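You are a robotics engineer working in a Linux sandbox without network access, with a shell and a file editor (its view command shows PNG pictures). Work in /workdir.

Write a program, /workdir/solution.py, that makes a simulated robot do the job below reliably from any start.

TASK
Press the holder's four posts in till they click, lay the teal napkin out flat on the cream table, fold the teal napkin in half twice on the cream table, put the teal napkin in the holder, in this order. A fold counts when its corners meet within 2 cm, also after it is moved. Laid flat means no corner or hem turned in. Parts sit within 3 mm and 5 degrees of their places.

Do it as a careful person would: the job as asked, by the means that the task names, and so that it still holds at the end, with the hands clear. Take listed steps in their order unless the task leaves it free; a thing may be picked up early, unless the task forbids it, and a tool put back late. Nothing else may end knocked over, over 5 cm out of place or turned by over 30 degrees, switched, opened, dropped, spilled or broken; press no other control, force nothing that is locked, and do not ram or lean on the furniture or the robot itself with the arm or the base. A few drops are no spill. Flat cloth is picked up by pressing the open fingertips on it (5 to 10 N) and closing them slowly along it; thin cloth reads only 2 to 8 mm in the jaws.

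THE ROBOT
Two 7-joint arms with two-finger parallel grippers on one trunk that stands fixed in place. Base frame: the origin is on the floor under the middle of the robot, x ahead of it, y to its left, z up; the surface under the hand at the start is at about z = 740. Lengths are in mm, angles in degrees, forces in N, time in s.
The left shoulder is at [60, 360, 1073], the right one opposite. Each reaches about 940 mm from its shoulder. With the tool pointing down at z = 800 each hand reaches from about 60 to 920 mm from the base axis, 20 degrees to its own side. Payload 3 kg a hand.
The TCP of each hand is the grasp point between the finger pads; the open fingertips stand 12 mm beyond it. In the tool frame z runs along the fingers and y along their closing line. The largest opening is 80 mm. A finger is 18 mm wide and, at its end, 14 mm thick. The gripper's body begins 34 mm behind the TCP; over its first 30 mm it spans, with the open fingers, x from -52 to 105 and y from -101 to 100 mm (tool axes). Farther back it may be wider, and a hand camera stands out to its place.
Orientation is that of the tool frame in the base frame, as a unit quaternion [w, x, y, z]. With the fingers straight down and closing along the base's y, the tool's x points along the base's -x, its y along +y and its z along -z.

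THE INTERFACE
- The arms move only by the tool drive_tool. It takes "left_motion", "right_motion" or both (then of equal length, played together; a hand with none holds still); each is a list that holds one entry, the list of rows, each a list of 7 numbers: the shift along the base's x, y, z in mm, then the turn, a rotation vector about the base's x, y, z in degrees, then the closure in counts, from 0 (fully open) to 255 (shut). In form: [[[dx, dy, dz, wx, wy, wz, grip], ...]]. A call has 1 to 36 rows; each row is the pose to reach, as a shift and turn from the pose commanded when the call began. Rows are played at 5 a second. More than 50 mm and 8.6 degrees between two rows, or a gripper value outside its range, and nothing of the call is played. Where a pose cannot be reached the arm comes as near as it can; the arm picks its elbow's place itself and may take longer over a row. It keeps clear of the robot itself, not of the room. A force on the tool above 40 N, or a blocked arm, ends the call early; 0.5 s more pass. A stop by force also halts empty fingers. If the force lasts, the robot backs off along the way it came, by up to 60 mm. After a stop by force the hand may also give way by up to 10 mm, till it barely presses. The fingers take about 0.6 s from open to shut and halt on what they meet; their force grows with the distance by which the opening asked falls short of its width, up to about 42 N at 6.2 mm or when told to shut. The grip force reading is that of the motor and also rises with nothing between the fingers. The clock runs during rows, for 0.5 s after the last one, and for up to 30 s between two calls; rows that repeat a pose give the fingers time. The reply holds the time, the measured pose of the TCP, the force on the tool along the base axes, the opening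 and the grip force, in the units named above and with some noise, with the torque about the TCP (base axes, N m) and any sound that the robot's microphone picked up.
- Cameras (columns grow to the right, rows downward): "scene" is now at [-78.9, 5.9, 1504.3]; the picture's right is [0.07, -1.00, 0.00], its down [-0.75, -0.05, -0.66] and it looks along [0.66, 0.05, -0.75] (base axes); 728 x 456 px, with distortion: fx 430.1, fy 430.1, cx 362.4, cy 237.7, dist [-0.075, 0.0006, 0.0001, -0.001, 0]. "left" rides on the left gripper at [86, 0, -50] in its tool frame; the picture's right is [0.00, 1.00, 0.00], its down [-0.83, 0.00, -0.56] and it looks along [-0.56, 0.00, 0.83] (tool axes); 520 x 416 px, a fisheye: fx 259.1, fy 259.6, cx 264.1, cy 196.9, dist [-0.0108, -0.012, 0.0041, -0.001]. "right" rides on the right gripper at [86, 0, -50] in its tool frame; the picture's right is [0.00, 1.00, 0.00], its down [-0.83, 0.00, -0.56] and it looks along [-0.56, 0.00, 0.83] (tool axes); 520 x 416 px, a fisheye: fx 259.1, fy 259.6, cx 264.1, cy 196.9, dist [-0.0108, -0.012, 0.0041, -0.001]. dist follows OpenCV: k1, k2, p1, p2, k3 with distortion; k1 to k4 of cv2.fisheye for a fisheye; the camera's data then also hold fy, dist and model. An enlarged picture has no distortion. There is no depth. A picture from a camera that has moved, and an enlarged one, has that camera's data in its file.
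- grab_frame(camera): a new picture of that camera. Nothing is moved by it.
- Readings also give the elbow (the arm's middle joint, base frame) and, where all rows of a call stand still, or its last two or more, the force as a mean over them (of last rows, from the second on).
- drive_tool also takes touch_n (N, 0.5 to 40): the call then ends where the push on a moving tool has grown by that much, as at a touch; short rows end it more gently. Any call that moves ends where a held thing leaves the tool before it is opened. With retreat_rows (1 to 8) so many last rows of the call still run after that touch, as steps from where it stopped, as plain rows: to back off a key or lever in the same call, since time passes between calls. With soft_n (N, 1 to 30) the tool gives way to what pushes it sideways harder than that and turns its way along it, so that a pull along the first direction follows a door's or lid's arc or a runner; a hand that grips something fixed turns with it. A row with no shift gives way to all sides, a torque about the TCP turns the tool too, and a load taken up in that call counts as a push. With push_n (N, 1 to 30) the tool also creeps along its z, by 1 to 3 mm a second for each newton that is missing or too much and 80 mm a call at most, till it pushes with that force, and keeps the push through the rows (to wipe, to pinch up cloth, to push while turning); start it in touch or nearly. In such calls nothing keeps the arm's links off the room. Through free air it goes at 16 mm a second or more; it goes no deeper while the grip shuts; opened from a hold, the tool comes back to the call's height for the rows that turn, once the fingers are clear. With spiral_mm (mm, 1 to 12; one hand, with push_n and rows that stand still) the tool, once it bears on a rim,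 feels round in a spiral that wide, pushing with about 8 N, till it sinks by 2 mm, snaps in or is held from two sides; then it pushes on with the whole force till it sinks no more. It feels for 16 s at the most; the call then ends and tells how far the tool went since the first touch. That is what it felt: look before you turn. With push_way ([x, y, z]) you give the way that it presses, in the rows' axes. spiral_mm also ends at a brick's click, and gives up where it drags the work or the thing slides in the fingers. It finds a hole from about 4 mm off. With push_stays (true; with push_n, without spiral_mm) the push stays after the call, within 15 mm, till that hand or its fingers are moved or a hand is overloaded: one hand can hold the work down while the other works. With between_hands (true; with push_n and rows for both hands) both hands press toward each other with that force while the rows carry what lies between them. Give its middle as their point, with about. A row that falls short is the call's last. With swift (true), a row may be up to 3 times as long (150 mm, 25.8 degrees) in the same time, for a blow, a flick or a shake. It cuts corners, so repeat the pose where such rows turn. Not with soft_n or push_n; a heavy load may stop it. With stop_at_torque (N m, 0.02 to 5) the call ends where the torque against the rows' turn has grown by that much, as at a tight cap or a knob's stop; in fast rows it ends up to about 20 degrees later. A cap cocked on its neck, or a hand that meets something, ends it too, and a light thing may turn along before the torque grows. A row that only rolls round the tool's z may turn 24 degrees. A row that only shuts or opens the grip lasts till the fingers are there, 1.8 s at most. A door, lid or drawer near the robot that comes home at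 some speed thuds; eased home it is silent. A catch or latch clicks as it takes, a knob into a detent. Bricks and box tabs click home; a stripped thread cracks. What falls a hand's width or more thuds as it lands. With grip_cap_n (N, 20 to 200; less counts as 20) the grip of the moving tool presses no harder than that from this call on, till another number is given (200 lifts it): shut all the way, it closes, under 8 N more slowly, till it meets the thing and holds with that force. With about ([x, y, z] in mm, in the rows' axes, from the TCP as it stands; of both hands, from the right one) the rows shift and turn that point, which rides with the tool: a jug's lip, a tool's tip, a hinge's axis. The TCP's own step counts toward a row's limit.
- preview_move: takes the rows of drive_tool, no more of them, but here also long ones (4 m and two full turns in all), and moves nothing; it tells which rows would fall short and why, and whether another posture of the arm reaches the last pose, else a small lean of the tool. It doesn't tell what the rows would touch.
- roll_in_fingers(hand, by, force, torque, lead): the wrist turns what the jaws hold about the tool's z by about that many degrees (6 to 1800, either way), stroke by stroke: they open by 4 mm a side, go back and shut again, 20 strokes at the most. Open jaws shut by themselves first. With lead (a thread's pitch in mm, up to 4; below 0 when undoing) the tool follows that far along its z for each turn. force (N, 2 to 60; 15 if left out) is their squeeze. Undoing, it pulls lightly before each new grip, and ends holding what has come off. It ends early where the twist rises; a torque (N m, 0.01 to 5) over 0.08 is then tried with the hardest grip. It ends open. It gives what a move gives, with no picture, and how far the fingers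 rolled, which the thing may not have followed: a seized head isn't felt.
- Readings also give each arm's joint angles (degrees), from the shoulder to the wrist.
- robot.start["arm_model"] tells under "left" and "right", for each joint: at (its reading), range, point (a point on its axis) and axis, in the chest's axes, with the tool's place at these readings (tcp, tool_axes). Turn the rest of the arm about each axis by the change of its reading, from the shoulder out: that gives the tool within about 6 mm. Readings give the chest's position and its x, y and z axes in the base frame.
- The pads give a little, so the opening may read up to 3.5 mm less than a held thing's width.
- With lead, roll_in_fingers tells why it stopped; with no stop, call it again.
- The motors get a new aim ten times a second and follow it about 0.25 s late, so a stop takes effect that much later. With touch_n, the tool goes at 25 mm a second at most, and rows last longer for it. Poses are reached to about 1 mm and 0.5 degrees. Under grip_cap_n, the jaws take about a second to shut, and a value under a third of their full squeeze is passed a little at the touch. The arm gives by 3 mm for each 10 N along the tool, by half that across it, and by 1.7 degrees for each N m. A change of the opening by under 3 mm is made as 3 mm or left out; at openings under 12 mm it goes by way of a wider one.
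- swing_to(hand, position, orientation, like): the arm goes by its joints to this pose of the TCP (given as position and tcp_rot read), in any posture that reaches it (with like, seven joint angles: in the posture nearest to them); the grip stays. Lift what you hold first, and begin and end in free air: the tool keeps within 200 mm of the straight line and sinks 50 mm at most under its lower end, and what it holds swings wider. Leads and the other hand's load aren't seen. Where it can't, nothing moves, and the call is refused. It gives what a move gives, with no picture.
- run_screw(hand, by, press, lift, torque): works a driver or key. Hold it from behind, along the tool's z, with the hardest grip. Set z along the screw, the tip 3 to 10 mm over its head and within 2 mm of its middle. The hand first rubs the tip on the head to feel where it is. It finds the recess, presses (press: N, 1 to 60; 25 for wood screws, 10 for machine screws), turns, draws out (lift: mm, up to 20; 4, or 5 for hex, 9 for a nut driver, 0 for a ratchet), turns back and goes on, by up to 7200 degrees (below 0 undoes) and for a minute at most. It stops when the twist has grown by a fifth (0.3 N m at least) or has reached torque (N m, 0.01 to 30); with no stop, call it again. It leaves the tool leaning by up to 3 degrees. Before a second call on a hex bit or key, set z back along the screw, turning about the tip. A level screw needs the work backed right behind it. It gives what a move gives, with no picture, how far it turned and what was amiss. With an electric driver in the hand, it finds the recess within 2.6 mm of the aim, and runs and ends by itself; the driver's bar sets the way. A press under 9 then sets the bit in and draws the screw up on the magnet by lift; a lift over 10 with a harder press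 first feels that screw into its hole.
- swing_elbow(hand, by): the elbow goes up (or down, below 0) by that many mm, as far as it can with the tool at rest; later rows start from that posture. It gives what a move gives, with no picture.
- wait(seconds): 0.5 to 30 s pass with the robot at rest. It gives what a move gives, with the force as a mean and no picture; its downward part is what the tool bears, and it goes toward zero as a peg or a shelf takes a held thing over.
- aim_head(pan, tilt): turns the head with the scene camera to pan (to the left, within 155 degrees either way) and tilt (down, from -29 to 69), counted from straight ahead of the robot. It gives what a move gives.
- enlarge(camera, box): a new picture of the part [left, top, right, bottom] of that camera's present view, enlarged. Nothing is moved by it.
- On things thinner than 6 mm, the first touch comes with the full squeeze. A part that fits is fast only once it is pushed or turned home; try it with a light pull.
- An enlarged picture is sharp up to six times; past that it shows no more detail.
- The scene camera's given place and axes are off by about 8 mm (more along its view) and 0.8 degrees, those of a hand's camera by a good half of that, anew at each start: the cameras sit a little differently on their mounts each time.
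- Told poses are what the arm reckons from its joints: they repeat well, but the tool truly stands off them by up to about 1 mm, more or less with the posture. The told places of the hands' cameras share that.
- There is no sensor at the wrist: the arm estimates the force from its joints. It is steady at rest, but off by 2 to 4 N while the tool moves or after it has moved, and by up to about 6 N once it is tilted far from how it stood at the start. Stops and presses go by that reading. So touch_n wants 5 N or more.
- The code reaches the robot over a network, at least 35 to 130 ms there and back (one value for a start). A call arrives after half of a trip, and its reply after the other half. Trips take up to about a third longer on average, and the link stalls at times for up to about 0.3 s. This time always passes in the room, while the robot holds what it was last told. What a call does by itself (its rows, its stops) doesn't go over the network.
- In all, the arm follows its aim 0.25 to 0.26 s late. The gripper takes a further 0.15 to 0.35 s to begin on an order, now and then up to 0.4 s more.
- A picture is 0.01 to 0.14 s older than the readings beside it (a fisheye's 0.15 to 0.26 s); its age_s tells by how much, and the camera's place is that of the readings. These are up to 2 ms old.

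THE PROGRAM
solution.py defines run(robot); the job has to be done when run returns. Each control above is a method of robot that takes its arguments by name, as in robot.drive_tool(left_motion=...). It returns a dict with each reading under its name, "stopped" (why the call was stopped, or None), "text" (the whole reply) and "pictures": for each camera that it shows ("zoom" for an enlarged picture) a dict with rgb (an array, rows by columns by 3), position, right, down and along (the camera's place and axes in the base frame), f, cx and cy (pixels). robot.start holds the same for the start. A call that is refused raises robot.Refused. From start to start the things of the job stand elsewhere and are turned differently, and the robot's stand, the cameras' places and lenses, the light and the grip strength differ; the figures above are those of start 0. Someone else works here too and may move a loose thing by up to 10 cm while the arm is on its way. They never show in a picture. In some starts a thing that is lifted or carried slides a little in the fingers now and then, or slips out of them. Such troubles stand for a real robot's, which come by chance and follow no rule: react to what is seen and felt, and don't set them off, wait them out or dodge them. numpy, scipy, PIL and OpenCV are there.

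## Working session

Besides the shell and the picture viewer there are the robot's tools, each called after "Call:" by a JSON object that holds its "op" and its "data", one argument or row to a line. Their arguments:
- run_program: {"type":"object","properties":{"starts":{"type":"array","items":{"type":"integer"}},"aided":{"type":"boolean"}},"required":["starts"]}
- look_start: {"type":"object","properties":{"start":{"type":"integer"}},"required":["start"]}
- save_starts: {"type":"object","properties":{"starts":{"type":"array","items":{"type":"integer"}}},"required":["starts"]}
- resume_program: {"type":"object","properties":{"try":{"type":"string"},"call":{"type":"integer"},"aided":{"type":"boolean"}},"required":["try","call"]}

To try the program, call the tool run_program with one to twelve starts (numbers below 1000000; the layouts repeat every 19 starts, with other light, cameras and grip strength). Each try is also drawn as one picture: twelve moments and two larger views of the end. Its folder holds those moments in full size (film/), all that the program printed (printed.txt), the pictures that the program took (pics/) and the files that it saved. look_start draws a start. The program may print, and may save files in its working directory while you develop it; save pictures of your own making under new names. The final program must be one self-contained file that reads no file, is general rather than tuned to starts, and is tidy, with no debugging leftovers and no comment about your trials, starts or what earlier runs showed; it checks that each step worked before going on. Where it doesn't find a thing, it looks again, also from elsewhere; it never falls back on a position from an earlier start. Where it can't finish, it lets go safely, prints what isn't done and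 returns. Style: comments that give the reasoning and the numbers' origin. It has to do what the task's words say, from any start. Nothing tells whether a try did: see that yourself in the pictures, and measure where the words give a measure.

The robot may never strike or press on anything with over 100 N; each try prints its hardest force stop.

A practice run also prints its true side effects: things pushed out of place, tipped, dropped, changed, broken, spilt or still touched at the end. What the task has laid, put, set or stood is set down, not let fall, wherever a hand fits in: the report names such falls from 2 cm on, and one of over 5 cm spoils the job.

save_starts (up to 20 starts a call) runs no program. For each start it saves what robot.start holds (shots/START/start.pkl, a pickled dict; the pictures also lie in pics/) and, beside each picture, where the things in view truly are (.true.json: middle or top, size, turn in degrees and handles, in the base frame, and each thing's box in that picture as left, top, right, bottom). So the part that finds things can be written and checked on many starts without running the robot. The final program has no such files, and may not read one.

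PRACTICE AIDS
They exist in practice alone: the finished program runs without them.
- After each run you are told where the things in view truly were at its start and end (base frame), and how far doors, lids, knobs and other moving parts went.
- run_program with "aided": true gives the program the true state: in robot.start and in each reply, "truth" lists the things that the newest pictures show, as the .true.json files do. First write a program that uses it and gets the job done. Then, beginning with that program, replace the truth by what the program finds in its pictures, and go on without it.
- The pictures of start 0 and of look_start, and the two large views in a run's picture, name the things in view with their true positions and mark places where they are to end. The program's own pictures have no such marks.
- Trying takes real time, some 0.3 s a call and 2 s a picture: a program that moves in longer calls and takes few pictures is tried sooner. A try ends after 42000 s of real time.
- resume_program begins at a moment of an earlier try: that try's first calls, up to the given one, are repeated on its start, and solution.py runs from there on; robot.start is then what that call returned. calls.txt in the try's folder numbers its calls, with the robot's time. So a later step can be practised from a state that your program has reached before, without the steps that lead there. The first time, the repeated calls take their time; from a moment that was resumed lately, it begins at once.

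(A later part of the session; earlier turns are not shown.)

View /workdir/v/a.png

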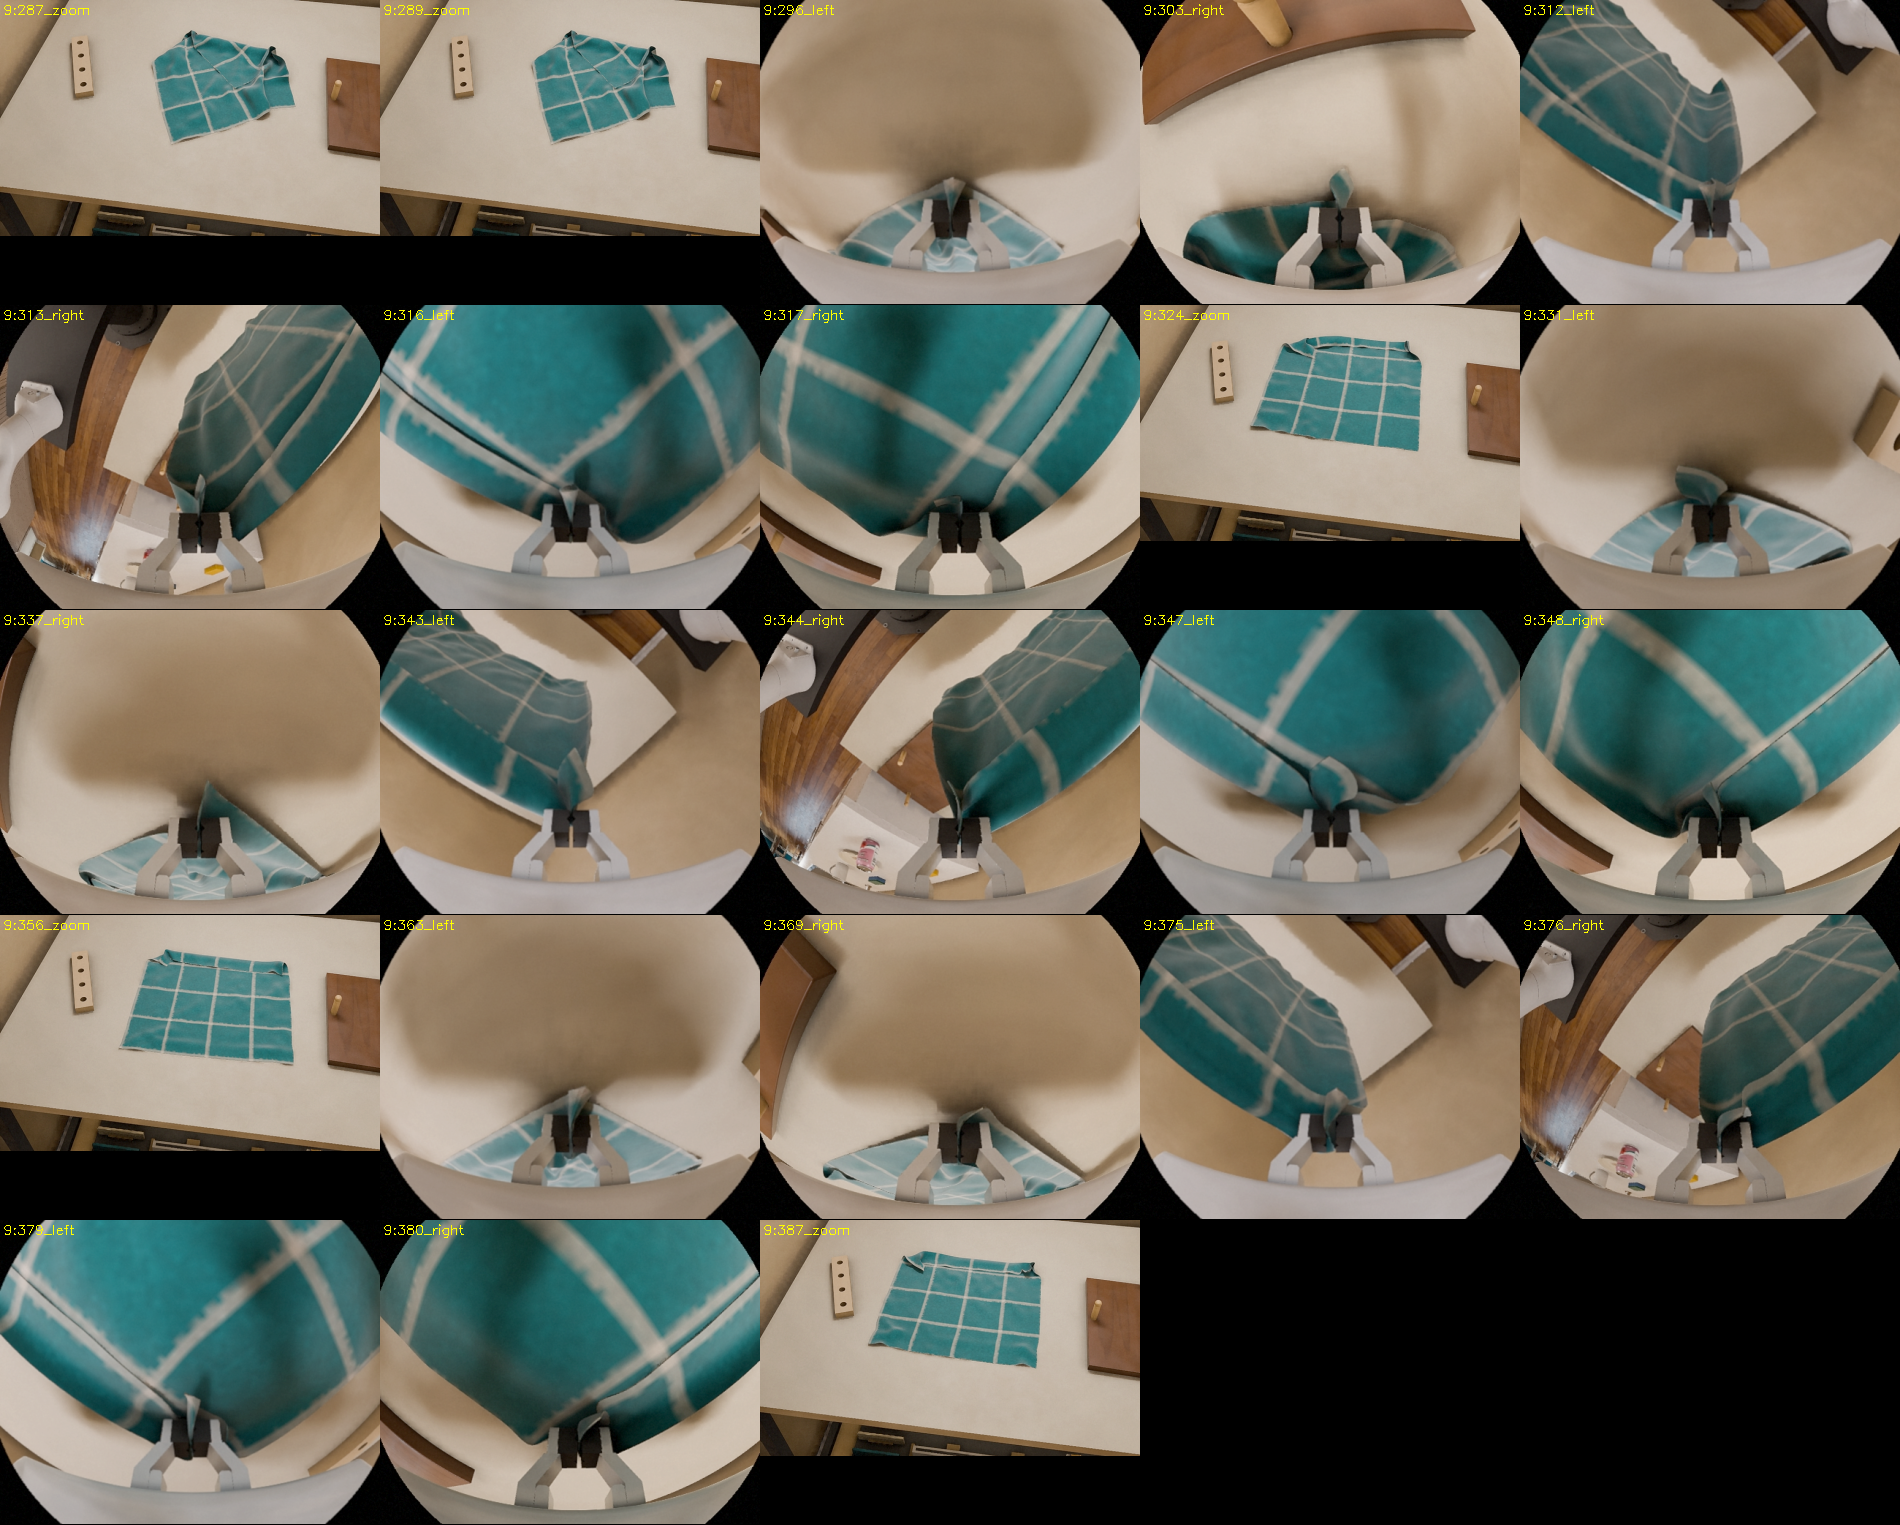

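```bash
cd /workdir; tail -2 runs/018_start9/calls.txt; python - <<'E'
t=open('/workdir/src/z3.py').read()
head=t[:t.index('def pair_poses')]
open('/workdir/src/z4.py','w').write(head+'''
def tip_drop(t): t=math.radians(abs(t)); return TIP*math.cos(t)+9*math.sin(t)
def hem_pinch(rig,C,inset,jaws,tilt,beyond,push=7):
    """C: {hand: corner}; n points from the hem into the cloth"""
    u=unit(C['left']-C['right']); n=C['n']; yaw=angle_of(np.array([u[1],-u[0]]))
    poses={h:tilted(at(C[h]-SIDE[h]*u*(jaws/2+beyond)+n*inset,TABLE_Z+tip_drop(tilt)),yaw,tilt) for h in HANDS}
    rig.follow({h:[p.at_height(950),p.moved(22*UP)] for h,p in poses.items()},opening=jaws,rest=1)
    rig.go({h:p.moved(6*UP) for h,p in poses.items()},speed=40)
    rig.set_jaws(HANDS,jaws,rest=3,push_n=push,push_way=STRAIGHT_DOWN)
    f=[rig.force(h)[2] for h in HANDS]; now={h:rig.pose(h) for h in HANDS}
    ts=list(np.linspace(0,1,9)[1:])+[1,1]
    rig.play({h:[(now[h].moved(at(-SIDE[h]*u*jaws/2*t,0)),jaws*(1-t)) for t in ts] for h in HANDS},push_n=push,push_way=STRAIGHT_DOWN)
    rig.go({h:rig.pose(h).moved(15*UP) for h in HANDS},speed=60)
    log(' pinch',inset,jaws,tilt,beyond,'z',[now[h].p[2] for h in HANDS],f,'w',[rig.width(h) for h in HANDS],[rig.force(h)[1] for h in HANDS])
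    return all(rig.width(h)>0.9 for h in HANDS)
def release(rig,jaws,u,on):
    now={h:rig.pose(h) for h in HANDS}; ts=list(np.linspace(0,1,6)[1:])+[1]
    rig.play({h:[(now[h].moved(at(SIDE[h]*u*jaws/2*t,0)),jaws*t) for t in ts] for h in HANDS})
    rig.follow({h:[rig.pose(h).moved(at(on,4)),rig.pose(h).moved(at(on*1.3,60))] for h in HANDS},speed=80)
def run(robot):
    room=Room(robot); hands=Hands(room); rig=room.rig; restore(room); zone(room)
    for r,(inset,jaws,tilt,beyond,on) in enumerate([(5,44,0,7,0),(5,44,30,7,30),(2,36,0,5,30),(8,44,0,7,30)]):
        o,n=see(room,f'round{r}'); C=corners(rig)[:,:2]
        a,b=sorted(sorted(C,key=lambda c:c[0])[:2],key=lambda c:-c[1]); u=unit(a-b)
        ok=hem_pinch(rig,{'left':a,'right':b,'n':np.array([u[1],-u[0]])},inset,jaws,tilt,beyond); rig.look('left')
        if not ok: hands.let_go(HANDS); continue
        gap=dist(rig.pose('left').p,rig.pose('right').p)
        def both(x,z): return {h:Pose([x,room.y0+SIDE[h]*gap/2,z],0) for h in HANDS}
        xs=max(room.near-30,330)
        way=[both(480,950),both(450,HANG_Z),both(xs,HANG_Z-20)]
        rig.follow({h:[w[h] for w in way] for h in HANDS},rest=3); log(' hang',devtruth(rig,'teal napkin'),[rig.force(h)[1] for h in HANDS])
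        way=[both(xs+30,TOUCH_Z+330),both(room.far-70,TOUCH_Z+45),both(room.far,TOUCH_Z+8)]
        rig.follow({h:[w[h] for w in way] for h in HANDS},speed=130,rest=1); rig.look('left')
        release(rig,jaws,np.array([0,1.]),np.array([on,0.]))
    see(room,'last')
''')
E
python src/build.py z4.py state=016_start9
```

```text
340 569.0 s grab_frame
341 569.1 s enlarge
1451 lines
```

Call:
{"op": "resume_program", "data": {
  "try": "runs/018_start9",
  "call": 341,
  "aided": true
}}

```text
start 9: the program ran to its end; ended at 690 s after 62 calls; force stops 0; side effects: none; picture: runs/019_start9/film.png
truly, at the start (base frame, mm): napkin holder middle [627.0, -216.0, 749.0], turned -7.0 degrees; beech post middle [588.0, 363.0, 778.0], turned -69.0 degrees; beech post middle [634.0, 382.0, 778.0], turned -69.0 degrees; beech post middle [681.0, 400.0, 778.0], turned -69.0 degrees; beech post middle [727.0, 418.0, 778.0], turned -69.0 degrees; teal napkin middle [584.0, 126.0, 763.0], its own corners [[520.0, 113.0, 741.0], [644.0, 35.0, 742.0], [511.0, 170.0, 769.0], [506.0, 239.0, 741.0]], 17% lying open; cream table top [670.0, 20.0, 740.0], turned -90.0 degrees; holder top [627.0, -216.0, 758.0], turned -7.0 degrees; drilled block middle [658.0, 391.0, 749.0], turned -69.0 degrees
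truly, at the end (base frame, mm): napkin holder middle [621.0, -335.0, 749.0], turned -3.0 degrees; beech post middle [615.0, -457.0, 779.0], turned -163.0 degrees; beech post middle [743.0, -341.0, 779.0], turned -154.0 degrees; beech post middle [500.0, -329.0, 779.0], turned -118.0 degrees; beech post middle [627.0, -213.0, 779.0], turned -163.0 degrees; teal napkin middle [649.0, 92.0, 742.0], its own corners [[480.0, 289.0, 743.0], [470.0, -84.0, 741.0], [778.0, -86.0, 741.0], [760.0, 228.0, 747.0]], 84% lying open; cream table top [670.0, 20.0, 740.0], turned -90.0 degrees; holder top [621.0, -335.0, 758.0], turned -3.0 degrees; drink can ring pull middle [603.0, -623.0, 1024.0], turned to -0.0 degrees (shut 0.0, open 100.0); drink can middle [598.0, -620.0, 968.0], turned -120.0 degrees
truly, parts that move: drink can ring pull turns from 0 (shut) to 100 (open) degrees: -0 at the start, -0 to -0 on the way, -0 at the end
```

```bash
cd /workdir; d=$(ls -d runs/* | tail -1); src/lg.sh $d 1,70 190; python src/sheet.py $(basename $d) 5 380 left zoom
```

```text
SEE round0 area 115.2 [([[735, 202, 751], [758, -59, 765], [482, -86, 741], [494, 280, 745]], 0.84, 770)] t 569.1
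 pinch 5 44 0 7 z [(753.6), (753.8)] [(9.9), (7.9)] w [1.7, 1.7] [(-0.5), (-1.2)]
 hang [([[400, 262, 794], [389, -95, 796], [327, -63, 1113], [326, 215, 1112]], 0.19, 1141)] [(-1.8), (-1.3)]
SEE round1 area 128.2 [([[456, 284, 743], [457, -87, 751], [791, -83, 771], [826, 263, 746]], 0.94, 771)] t 600.5
 pinch 5 44 30 7 z [(756.3), (756.2)] [(7.9), (1.7)] w [1.8, 1.8] [(-1.8), (-0.4)]
 hang [([[313, 225, 1120], [311, -63, 1117], [417, -100, 800], [387, 247, 789]], 0.22, 1142)] [(0.5), (1.4)]
SEE round2 area 120.6 [([[762, 241, 742], [787, -86, 770], [479, -131, 741], [465, 241, 743]], 0.87, 770)] t 637.7
 pinch 2 36 0 5 z [(753.8), (754)] [(5.7), (3)] w [0, 0] [(0.3), (-0.5)]
SEE round3 area 118.8 [([[762, 242, 742], [778, -88, 770], [475, -119, 741], [466, 237, 744]], 0.86, 770)] t 656.5
 pinch 8 44 0 7 z [(753.9), (754.1)] [(9.1), (3.1)] w [2, 2] [(-1.5), (1.4)]
 hang [([[403, 268, 808], [391, -88, 802], [323, -56, 1115], [323, 210, 1112]], 0.19, 1141)] [(-1), (0.6)]
SEE last area 113.4 [([[480, 289, 743], [470, -84, 741], [778, -86, 741], [760, 228, 747]], 0.84, 771)] t 689.3
13 pictures
```

View /workdir/v/a.png

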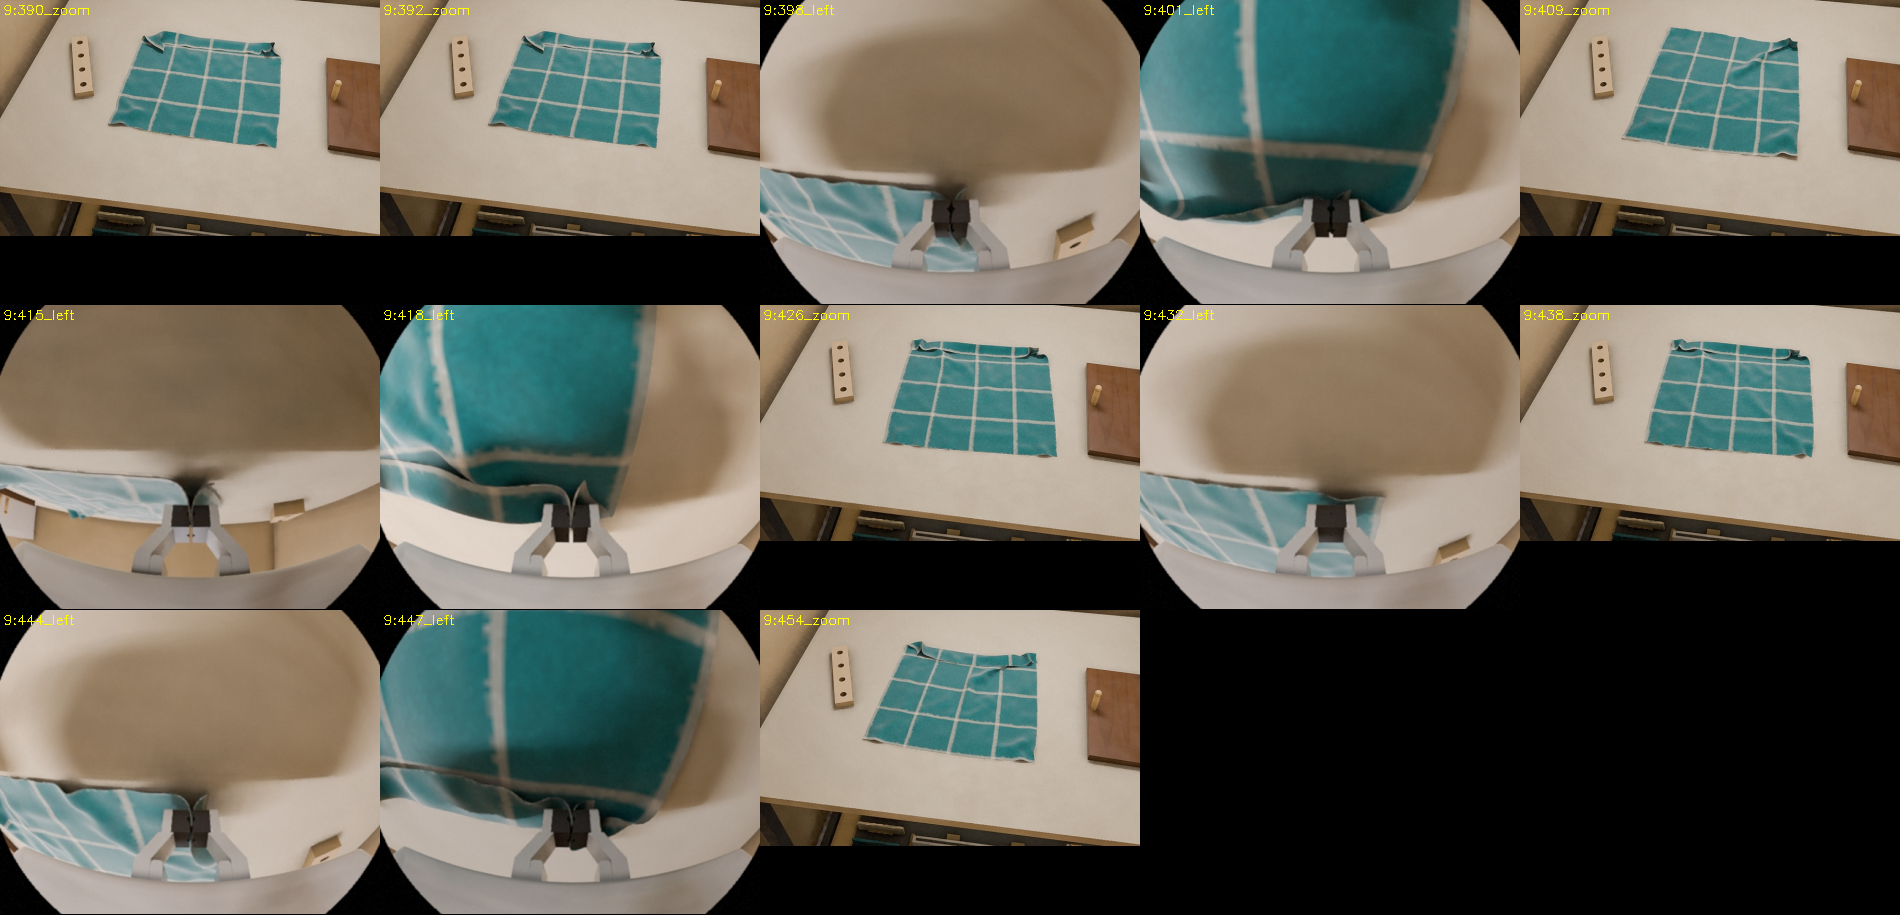

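```bash
cd /workdir; tail -1 runs/019_start9/calls.txt; python - <<'E'
t=open('/workdir/src/z4.py').read()
head=t[:t.index('def run(')]
open('/workdir/src/z5.py','w').write(head+'''
def edge(rig,far):
    C=corners(rig)[:,:2]; s=sorted(C,key=lambda c:c[0]); a,b=sorted(s[2:] if far else s[:2],key=lambda c:-c[1]); u=unit(a-b)
    return {'left':a,'right':b,'n':np.array([u[1],-u[0]])*(-1 if far else 1)},u
def run(robot):
    room=Room(robot); hands=Hands(room); rig=room.rig; restore(room); zone(room)
    for r,h0 in enumerate([30,55,None]):
        o,n=see(room,f'round{r}'); C,u=edge(rig,False)
        ok=hem_pinch(rig,C,5,44,0,7)
        if not ok: hands.let_go(HANDS); continue
        gap=dist(rig.pose('left').p,rig.pose('right').p)
        def both(x,z,tilt=0): return {h:tilted([x,room.y0+SIDE[h]*gap/2,z],0,tilt) for h in HANDS}
        def via(way,**k): rig.follow({h:[w[h] for w in way] for h in HANDS},**k)
        if h0:
            xs=max(room.near-30,330)
            via([both(480,950),both(450,HANG_Z),both(xs,HANG_Z-20)],rest=3)
            via([both(xs+30,TOUCH_Z+330),both(room.far-120,TOUCH_Z+h0+30),both(room.far-20,TOUCH_Z+h0)],speed=130,rest=1); rig.look('left')
            release(rig,44,np.array([0,1.]),np.array([20,0.]))
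        else:
            via([both(560,950),both(700,HANG_Z,20),both(840,HANG_Z-20,40)],rest=5); log(' hang',rig.pose('right'),devtruth(rig,'teal napkin')); rig.look('scene')
            via([both(800,TOUCH_Z+335,35),both(470,TOUCH_Z+45),both(400,TOUCH_Z+6)],speed=130,rest=1); rig.look('left')
            release(rig,44,np.array([0,1.]),np.array([0,0.]))
    o,n=see(room,'flat'); C,u=edge(rig,True); N,_=edge(rig,False)
    if hem_pinch(rig,C,5,44,0,7):
        st={h:rig.pose(h) for h in HANDS}; way=[]
        for t in np.linspace(0,1,9)[1:]:
            s=(1-math.cos(math.pi*t*0.9))/2/((1-math.cos(math.pi*0.9))/2)
            way.append({h:tilted(at(st[h].p[:2]+s*(N[h]-C[h]-C['n']*20),TOUCH_Z+25*t+125*math.sin(math.pi*t)),st[h].yaw,0) for h in HANDS})
            for h in HANDS: way[-1][h].lean=-C['n']*25*t
        rig.follow({h:[w[h] for w in way] for h in HANDS},speed=130,rest=1); rig.look('left'); log(' end',rig.pose('left'),devtruth(rig,'teal napkin'))
        release(rig,44,u,C['n']*20)
    see(room,'last')
''')
E
python src/build.py z5.py state=016_start9
```

```text
403 689.5 s enlarge
1467 lines
```

Call:
{"op": "resume_program", "data": {
  "try": "runs/019_start9",
  "call": 403,
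  "aided": true
}}

```text
start 9: the program ran to its end; ended at 815 s after 62 calls; force stops 0; side effects: none; picture: runs/020_start9/film.png
truly, at the start (base frame, mm): napkin holder middle [627.0, -216.0, 749.0], turned -7.0 degrees; beech post middle [588.0, 363.0, 778.0], turned -69.0 degrees; beech post middle [634.0, 382.0, 778.0], turned -69.0 degrees; beech post middle [681.0, 400.0, 778.0], turned -69.0 degrees; beech post middle [727.0, 418.0, 778.0], turned -69.0 degrees; teal napkin middle [584.0, 126.0, 763.0], its own corners [[520.0, 113.0, 741.0], [644.0, 35.0, 742.0], [511.0, 170.0, 769.0], [506.0, 239.0, 741.0]], 17% lying open; cream table top [670.0, 20.0, 740.0], turned -90.0 degrees; holder top [627.0, -216.0, 758.0], turned -7.0 degrees; drilled block middle [658.0, 391.0, 749.0], turned -69.0 degrees
truly, at the end (base frame, mm): napkin holder middle [621.0, -335.0, 749.0], turned -3.0 degrees; beech post middle [615.0, -457.0, 779.0], turned -163.0 degrees; beech post middle [743.0, -341.0, 779.0], turned -154.0 degrees; beech post middle [500.0, -329.0, 779.0], turned -118.0 degrees; beech post middle [627.0, -213.0, 779.0], turned -163.0 degrees; teal napkin middle [466.0, 77.0, 745.0], its own corners [[397.0, 265.0, 742.0], [397.0, -106.0, 741.0], [419.0, -86.0, 750.0], [441.0, 209.0, 742.0]], 43% lying open; cream table top [670.0, 20.0, 740.0], turned -90.0 degrees; holder top [621.0, -335.0, 758.0], turned -3.0 degrees; drink can ring pull middle [603.0, -623.0, 1024.0], turned to -0.0 degrees (shut 0.0, open 100.0); drink can middle [598.0, -620.0, 968.0], turned -120.0 degrees
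truly, parts that move: drink can ring pull turns from 0 (shut) to 100 (open) degrees: -0 at the start, -0 to -0 on the way, -0 at the end
```

```bash
cd /workdir; d=$(ls -d runs/* | tail -1); src/lg.sh $d 1,70 190; python src/sheet.py $(basename $d) 5 380 left zoom
```

```text
SEE round0 area 115.7 [([[488, 289, 743], [466, -83, 741], [786, -84, 757], [789, 224, 769]], 0.85, 769)] t 689.7
 pinch 5 44 0 7 z [(753.9), (753.8)] [(11.2), (5.1)] w [1.8, 2] [(-1.8), (0.3)]
SEE round1 area 117 [([[748, 245, 742], [743, -81, 741], [466, -125, 742], [455, 241, 749]], 0.85, 762)] t 721.4
 pinch 5 44 0 7 z [(754), (753.8)] [(3), (8.4)] w [2, 1.8] [(-1), (0.8)]
SEE round2 area 117.2 [([[470, 279, 742], [461, -90, 741], [756, -92, 746], [740, 248, 744]], 0.86, 765)] t 752.5
 pinch 5 44 0 7 z [(753.8), (753.9)] [(1.6), (5.8)] w [1.8, 2] [(-2.1), (-0.9)]
 hang <[ 839.9 -55.5 1140.2] yaw -1 lean [39.9 -0.3]> [([[853, 220, 1117], [854, -62, 1116], [885, -113, 830], [901, 234, 820]], 0.11, 1156)]
SEE flat area 130.4 [([[397, 253, 743], [396, -95, 741], [761, -115, 741], [765, 258, 741]], 0.97, 754)] t 782.9
 pinch 5 44 0 7 z [(753.9), (754.1)] [(7.6), (3.4)] w [2, 2] [(-0.5), (0.2)]
 end <[412. 201.1 777.5] yaw -1 lean [25.1 -0.2]> [([[396, 261, 743], [396, -101, 741], [428, -51, 754], [429, 210, 756]], 0.43, 781)]
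 ELBOW [49.8, 424, 1393] <[ 537.3 207.4 1157.2] yaw -24 lean [ 9.3 -46.7]> [40, -21.2, -31.2, 134.5, 42.8, 53.4, -38.7]
 ELBOW [49.8, 424, 1393] <[ 537.1 207.3 1157.3] yaw -24 lean [ 9.3 -46.7]> [40.1, -21.3, -31.2, 134.5, 42.8, 53.4, -38.7]
 ELBOW [49.8, 424, 1393] <[ 537.1 207.3 1157.3] yaw -24 lean [ 9.3 -46.7]> [40.1, -21.3, -31.2, 134.5, 42.8, 53.4, -38.7]
 ELBOW [49.8, 424, 1393] <[ 537.1 207.3 1157.3] yaw -24 lean [ 9.3 -46.7]> [40.1, -21.3, -31.2, 134.5, 42.8, 53.4, -38.7]
SEE last area 56.4 [([[397, 265, 742], [397, -106, 741], [419, -86, 750], [441, 209, 742]], 0.43, 780)] t 814.8
10 pictures
```

View /workdir/v/a.png

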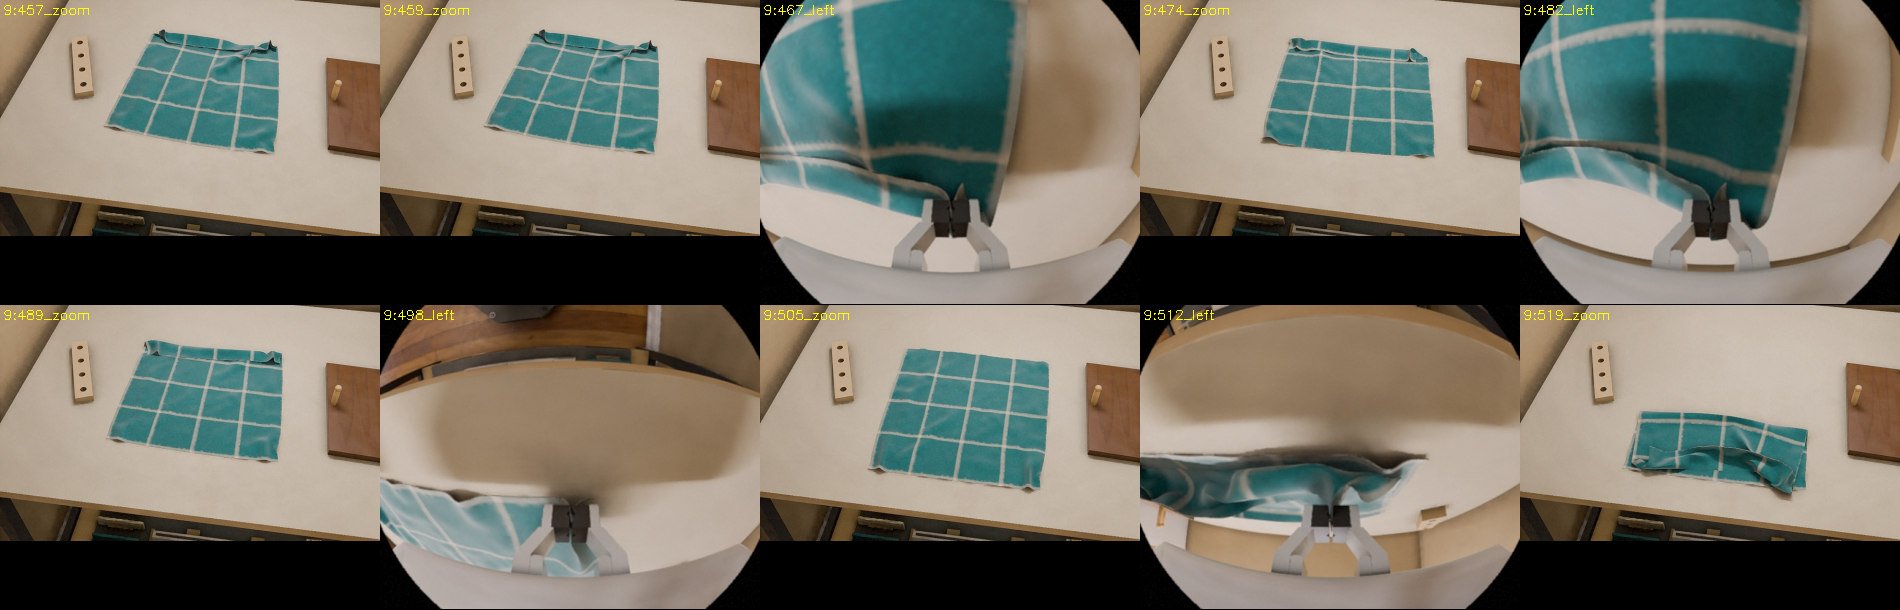

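```bash
cd /workdir; grep enlarge runs/020_start9/calls.txt | tail -2; python - <<'E'
t=open('/workdir/src/z4.py').read()
head=t[:t.index('def hem_pinch(')]
open('/workdir/src/z6.py','w').write(head+'''
def crease_pinch(room,hands,a,b,jaws=44,push=7):
    rig=room.rig; u=unit(a-b); poses={}
    for h,p in zip(HANDS,(a,b)):
        yaw=angle_of(-SIDE[h]*u); mid=bearing(h,p)+np.mean(ROLL_RANGE[h]); yaw=mid+wrap(yaw-mid)
        poses[h]=next(q for q in (tilted(at(p,TABLE_Z+tip_drop(t)),yaw,t) for t in (0,-15,-28,12)) if hands.clear(h,q))
    r=rig.follow({h:[p.at_height(950),p.moved(25*UP)] for h,p in poses.items()},opening=jaws,rest=1)
    rig.go({h:p.moved(9*UP) for h,p in poses.items()},speed=40)
    rig.set_jaws(HANDS,jaws,rest=3,push_n=push,push_way=STRAIGHT_DOWN)
    f=[rig.force(h)[2] for h in HANDS]; now={h:rig.pose(h) for h in HANDS}
    rig.set_jaws(HANDS,0,rows=8,push_n=push,push_way=STRAIGHT_DOWN)
    rig.go({h:rig.pose(h).moved(15*UP) for h in HANDS},speed=60)
    log(' pinch',poses,now,f,'w',[rig.width(h) for h in HANDS])
    return all(rig.width(h)>0.9 for h in HANDS)
def lay_fold(room,centre,ang,L=187):
    """ang: direction of travel"""
    rig=room.rig; d=heading(ang); P={h:rig.pose(h) for h in HANDS}; v=P['left'].p[:2]-P['right'].p[:2]; gap=np.linalg.norm(v)
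    u=left_of(d); u=u if u@v>0 else -u; turn=wrap(angle_of(u)-angle_of(v))
    def both(s,z,f=1):
        c=centre+s*d; uu=heading(angle_of(v)+f*turn)
        return {h:Pose(at(c+SIDE[h]*uu*gap/2,z),P[h].yaw+f*turn) for h in HANDS}
    def via(way,**k): rig.follow({h:[w[h] for w in way] for h in HANDS},**k)
    top=TOUCH_Z+L+20
    via([{h:p.at_height(top) for h,p in P.items()}],speed=120,rest=1)
    via([both(-80,top,.33),both(-140,top,.67),both(-170,top)],speed=120,rest=4); log(' hang',[rig.pose(h) for h in HANDS],devtruth(rig,'teal napkin')); rig.look('left'); rig.look('scene')
    via([both(-150,top-35),both(30,TOUCH_Z+35),both(L/2-20,TOUCH_Z+8)],speed=110,rest=1); rig.look('left')
    now={h:rig.pose(h) for h in HANDS}; ts=list(np.linspace(0,1,6)[1:])+[1]
    rig.play({h:[(now[h].moved(at(d*22*t,0)),44*t) for t in ts] for h in HANDS})
    rig.go({h:rig.pose(h).moved(at(d*10,60)) for h in HANDS},speed=80)
def run(robot):
    room=Room(robot); hands=Hands(room); rig=room.rig; restore(room); zone(room)
    C=corners(rig)[:,:2]; s=sorted(C,key=lambda c:-c[1]); a,b=(s[0]+s[1])/2,(s[2]+s[3])/2; u=unit(a-b)
    if not crease_pinch(room,hands,a-7*u,b+7*u): return
    lay_fold(room,np.array([580.,90]),45)
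    o,n=see(room,'fold1')
    box=cv2.minAreaRect(o.points.astype(np.float32)); c=np.array(box[0]); w=min(box[1]); u=heading(box[2] if box[1][0]<box[1][1] else box[2]+90); u=u*np.sign(u[1]); log(box)
    if crease_pinch(room,hands,c+u*(w/2-8),c-u*(w/2-8)):
        lay_fold(room,np.array([580.,70]),0)
    see(room,'fold2')
''')
E
python src/build.py z6.py state=016_start9
```

```text
451 783.0 s enlarge
465 815.0 s enlarge
1457 lines
```

Call:
{"op": "resume_program", "data": {
  "try": "runs/020_start9",
  "call": 451,
  "aided": true
}}

```text
start 9: the program ran to its end; ended at 862 s after 36 calls; force stops 0; side effects: none; picture: runs/021_start9/film.png
truly, at the start (base frame, mm): napkin holder middle [627.0, -216.0, 749.0], turned -7.0 degrees; beech post middle [588.0, 363.0, 778.0], turned -69.0 degrees; beech post middle [634.0, 382.0, 778.0], turned -69.0 degrees; beech post middle [681.0, 400.0, 778.0], turned -69.0 degrees; beech post middle [727.0, 418.0, 778.0], turned -69.0 degrees; teal napkin middle [584.0, 126.0, 763.0], its own corners [[520.0, 113.0, 741.0], [644.0, 35.0, 742.0], [511.0, 170.0, 769.0], [506.0, 239.0, 741.0]], 17% lying open; cream table top [670.0, 20.0, 740.0], turned -90.0 degrees; holder top [627.0, -216.0, 758.0], turned -7.0 degrees; drilled block middle [658.0, 391.0, 749.0], turned -69.0 degrees
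truly, at the end (base frame, mm): napkin holder middle [621.0, -335.0, 749.0], turned -3.0 degrees; beech post middle [615.0, -457.0, 779.0], turned -163.0 degrees; beech post middle [743.0, -341.0, 779.0], turned -154.0 degrees; beech post middle [500.0, -329.0, 779.0], turned -118.0 degrees; beech post middle [627.0, -213.0, 779.0], turned -163.0 degrees; teal napkin middle [553.0, 102.0, 751.0], its own corners [[483.0, -37.0, 742.0], [512.0, -40.0, 741.0], [538.0, 124.0, 742.0], [473.0, 152.0, 741.0]], 32% lying open; cream table top [670.0, 20.0, 740.0], turned -90.0 degrees; holder top [621.0, -335.0, 758.0], turned -3.0 degrees; drink can ring pull middle [603.0, -623.0, 1024.0], turned to -0.0 degrees (shut 0.0, open 100.0); drink can middle [598.0, -620.0, 968.0], turned -120.0 degrees
truly, parts that move: drink can ring pull turns from 0 (shut) to 100 (open) degrees: -0 at the start, -0 to -0 on the way, -0 at the end
```

```bash
cd /workdir; d=$(ls -d runs/* | tail -1); src/lg.sh $d 1,70 290; python src/sheet.py $(basename $d) 4 470 506-999
```

```text
 pinch {'left': <[581. 248.5 752. ] yaw -90>, 'right': <[578.5 -98. 752. ] yaw 90>} {'left': <[582.4 248. 754. ] yaw -90>, 'right': <[577.8 -97.9 755.7] yaw 90>} [(9.4), (0.4)] w [2, 2]
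 hang [<[337.5 93. 959.1] yaw -45>, <[ 582.6 -153.1 958.1] yaw 135>] [([[334, 103, 776], [586, -158, 777], [600, -145, 775], [350, 113, 778]], 0.09, 961)]
SEE fold1 area 66.8 [([[388, 155, 741], [643, -109, 743], [650, -107, 742], [439, 165, 741]], 0.51, 756)] t 821.1
((587.9490966796875, 84.2587890625), (190.5269012451172, 368.8469543457031), 44.561580657958984)
 pinch {'left': <[650.1 145.5 752. ] yaw -135>, 'right': <[525.8 23. 752. ] yaw 45>} {'left': <[650.4 144.6 754.1] yaw -135>, 'right': <[526. 23.1 754.8] yaw 45>} [(1.6), (1)] w [1.3, 2]
 hang [<[410.8 157.6 959.2] yaw -90>, <[409.8 -17.2 958.8] yaw 90>] [([[409, -15, 761], [411, -31, 791], [519, 125, 741], [418, 133, 741]], 0.12, 959)]
SEE fold2 area 42 [([[483, -37, 742], [512, -40, 741], [538, 124, 742], [473, 152, 741]], 0.32, 796)] t 861.3
11 pictures
```

View /workdir/v/a.png

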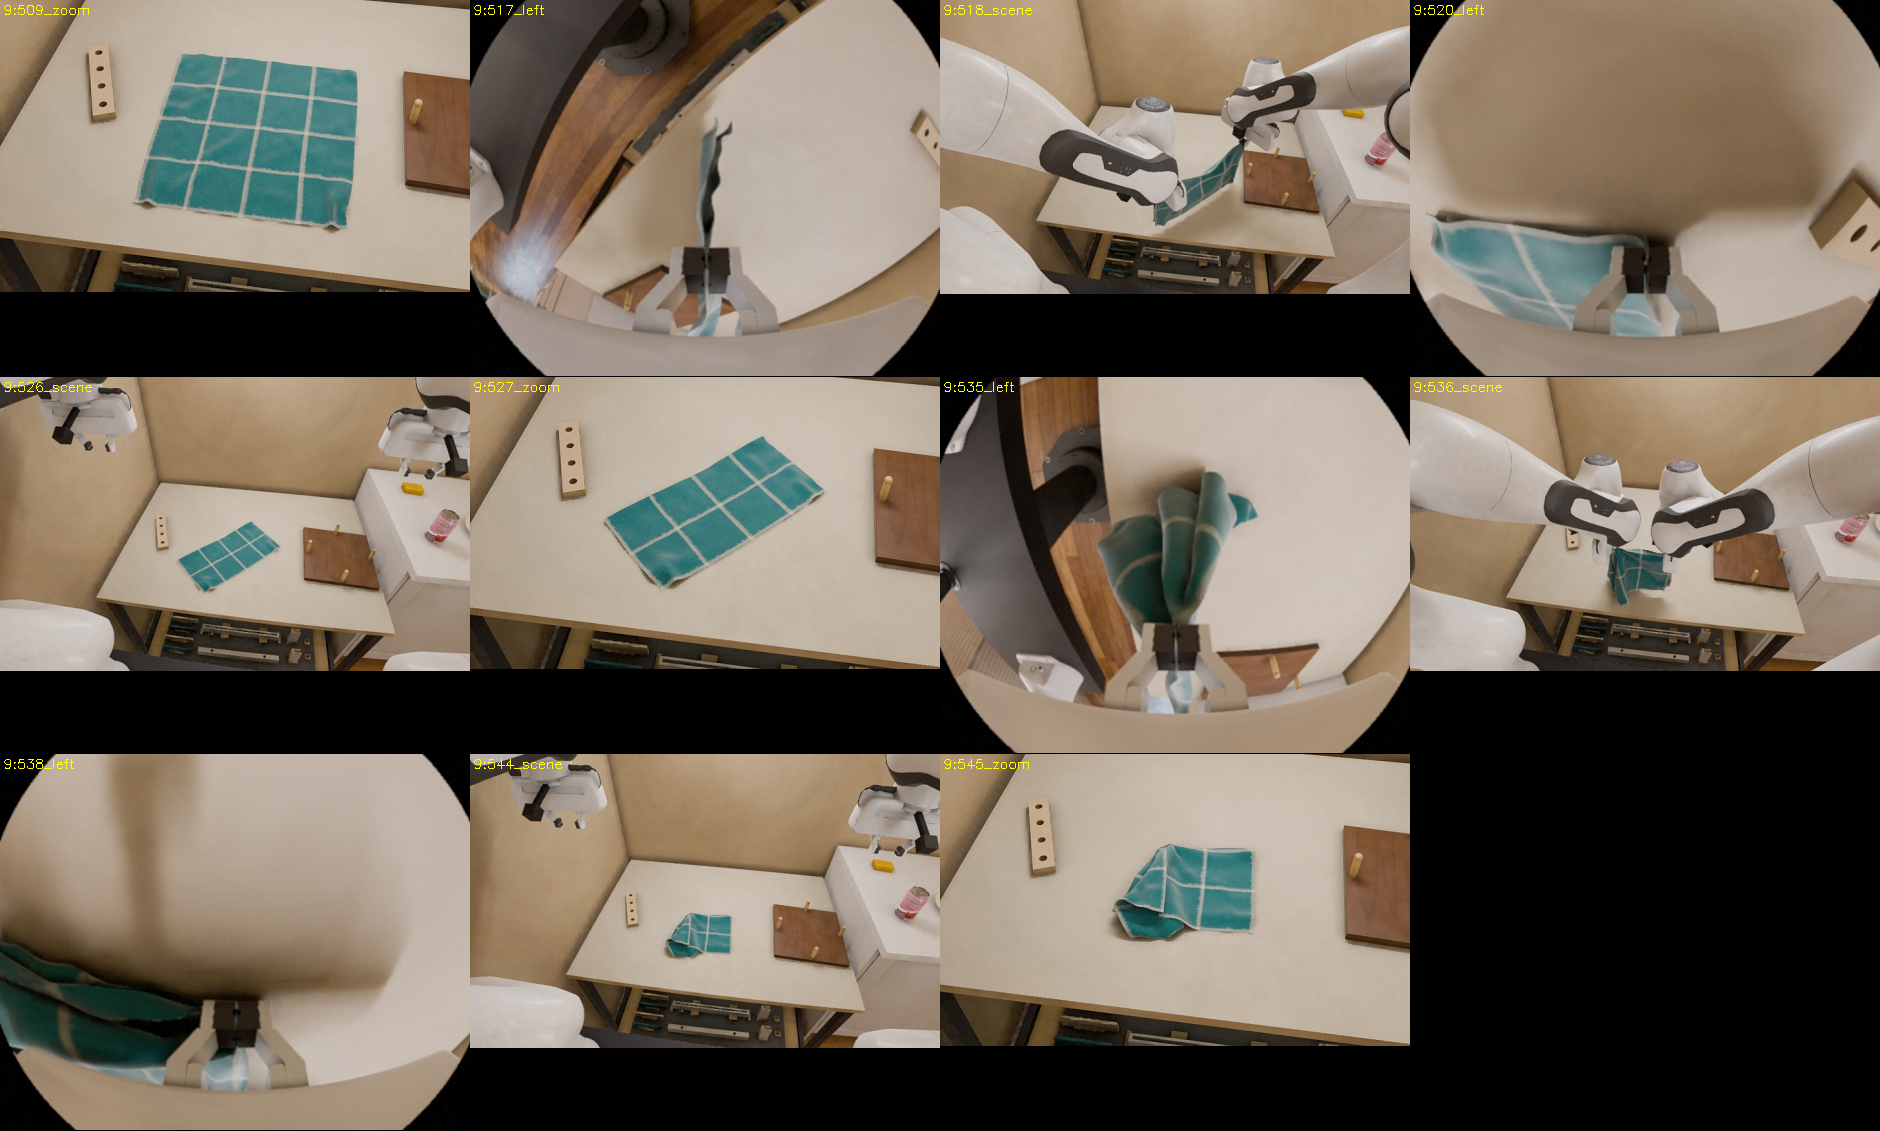

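```bash
cd /workdir; grep enlarge runs/021_start9/calls.txt | tail -2; python - <<'E'
t=open('/workdir/src/z6.py').read()
head=t[:t.index('def run(')]
head=head.replace("""    rig.set_jaws(HANDS,jaws,rest=3,push_n=push,push_way=STRAIGHT_DOWN)
""","""    for _ in range(4):
        rig.set_jaws(HANDS,jaws,rest=4,push_n=push,push_way=STRAIGHT_DOWN)
        if min(rig.force(h)[2] for h in HANDS)>0.75*push: break
""").replace("log(' pinch',poses,now,f,","log(' pinch',push,jaws,[now[h].p[2] for h in HANDS],f,")
open('/workdir/src/z6h.py','w').write(head)
open('/workdir/src/z7.py','w').write(head+'''
def run(robot):
    room=Room(robot); hands=Hands(room); rig=room.rig; restore(room); zone(room)
    c=np.array([587.9,84.3]); u=heading(44.6); w=190
    for s,push,jaws,inset in [(-130,7,44,10),(120,10,44,10),(-65,15,44,10),(60,10,60,10),(0,10,44,22),(-130,22,44,12),(120,7,70,15)]:
        m=c+s*left_of(u)
        crease_pinch(room,hands,m+u*(w/2-inset),m-u*(w/2-inset),jaws,push); rig.look('right')
        rig.go({h:rig.pose(h).at_height(755) for h in HANDS},speed=60)
        rig.set_jaws(HANDS,jaws,rows=5); rig.go({h:rig.pose(h).at_height(800) for h in HANDS})
    see(room,'end')
''')
E
python src/build.py z7.py state=016_start9
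```

```text
469 821.2 s enlarge
487 861.5 s enlarge
1459 lines
```

Call:
{"op": "resume_program", "data": {
  "try": "runs/021_start9",
  "call": 469,
  "aided": true
}}

```text
start 9: the program ran to its end; ended at 998 s after 74 calls; force stops 0; side effects: none; picture: runs/022_start9/film.png
truly, at the start (base frame, mm): napkin holder middle [627.0, -216.0, 749.0], turned -7.0 degrees; beech post middle [588.0, 363.0, 778.0], turned -69.0 degrees; beech post middle [634.0, 382.0, 778.0], turned -69.0 degrees; beech post middle [681.0, 400.0, 778.0], turned -69.0 degrees; beech post middle [727.0, 418.0, 778.0], turned -69.0 degrees; teal napkin middle [584.0, 126.0, 763.0], its own corners [[520.0, 113.0, 741.0], [644.0, 35.0, 742.0], [511.0, 170.0, 769.0], [506.0, 239.0, 741.0]], 17% lying open; cream table top [670.0, 20.0, 740.0], turned -90.0 degrees; holder top [627.0, -216.0, 758.0], turned -7.0 degrees; drilled block middle [658.0, 391.0, 749.0], turned -69.0 degrees
truly, at the end (base frame, mm): napkin holder middle [621.0, -335.0, 749.0], turned -3.0 degrees; beech post middle [615.0, -457.0, 779.0], turned -163.0 degrees; beech post middle [743.0, -341.0, 779.0], turned -154.0 degrees; beech post middle [500.0, -329.0, 779.0], turned -118.0 degrees; beech post middle [627.0, -213.0, 779.0], turned -163.0 degrees; teal napkin middle [577.0, 86.0, 744.0], its own corners [[405.0, 145.0, 749.0], [613.0, -92.0, 752.0], [618.0, -94.0, 744.0], [458.0, 160.0, 741.0]], 45% lying open; cream table top [670.0, 20.0, 740.0], turned -90.0 degrees; holder top [621.0, -335.0, 758.0], turned -3.0 degrees; drink can ring pull middle [603.0, -623.0, 1024.0], turned to -0.0 degrees (shut 0.0, open 100.0); drink can middle [598.0, -620.0, 968.0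], turned -120.0 degrees
truly, parts that move: drink can ring pull turns from 0 (shut) to 100 (open) degrees: -0 at the start, -0 to -0 on the way, -0 at the end
```

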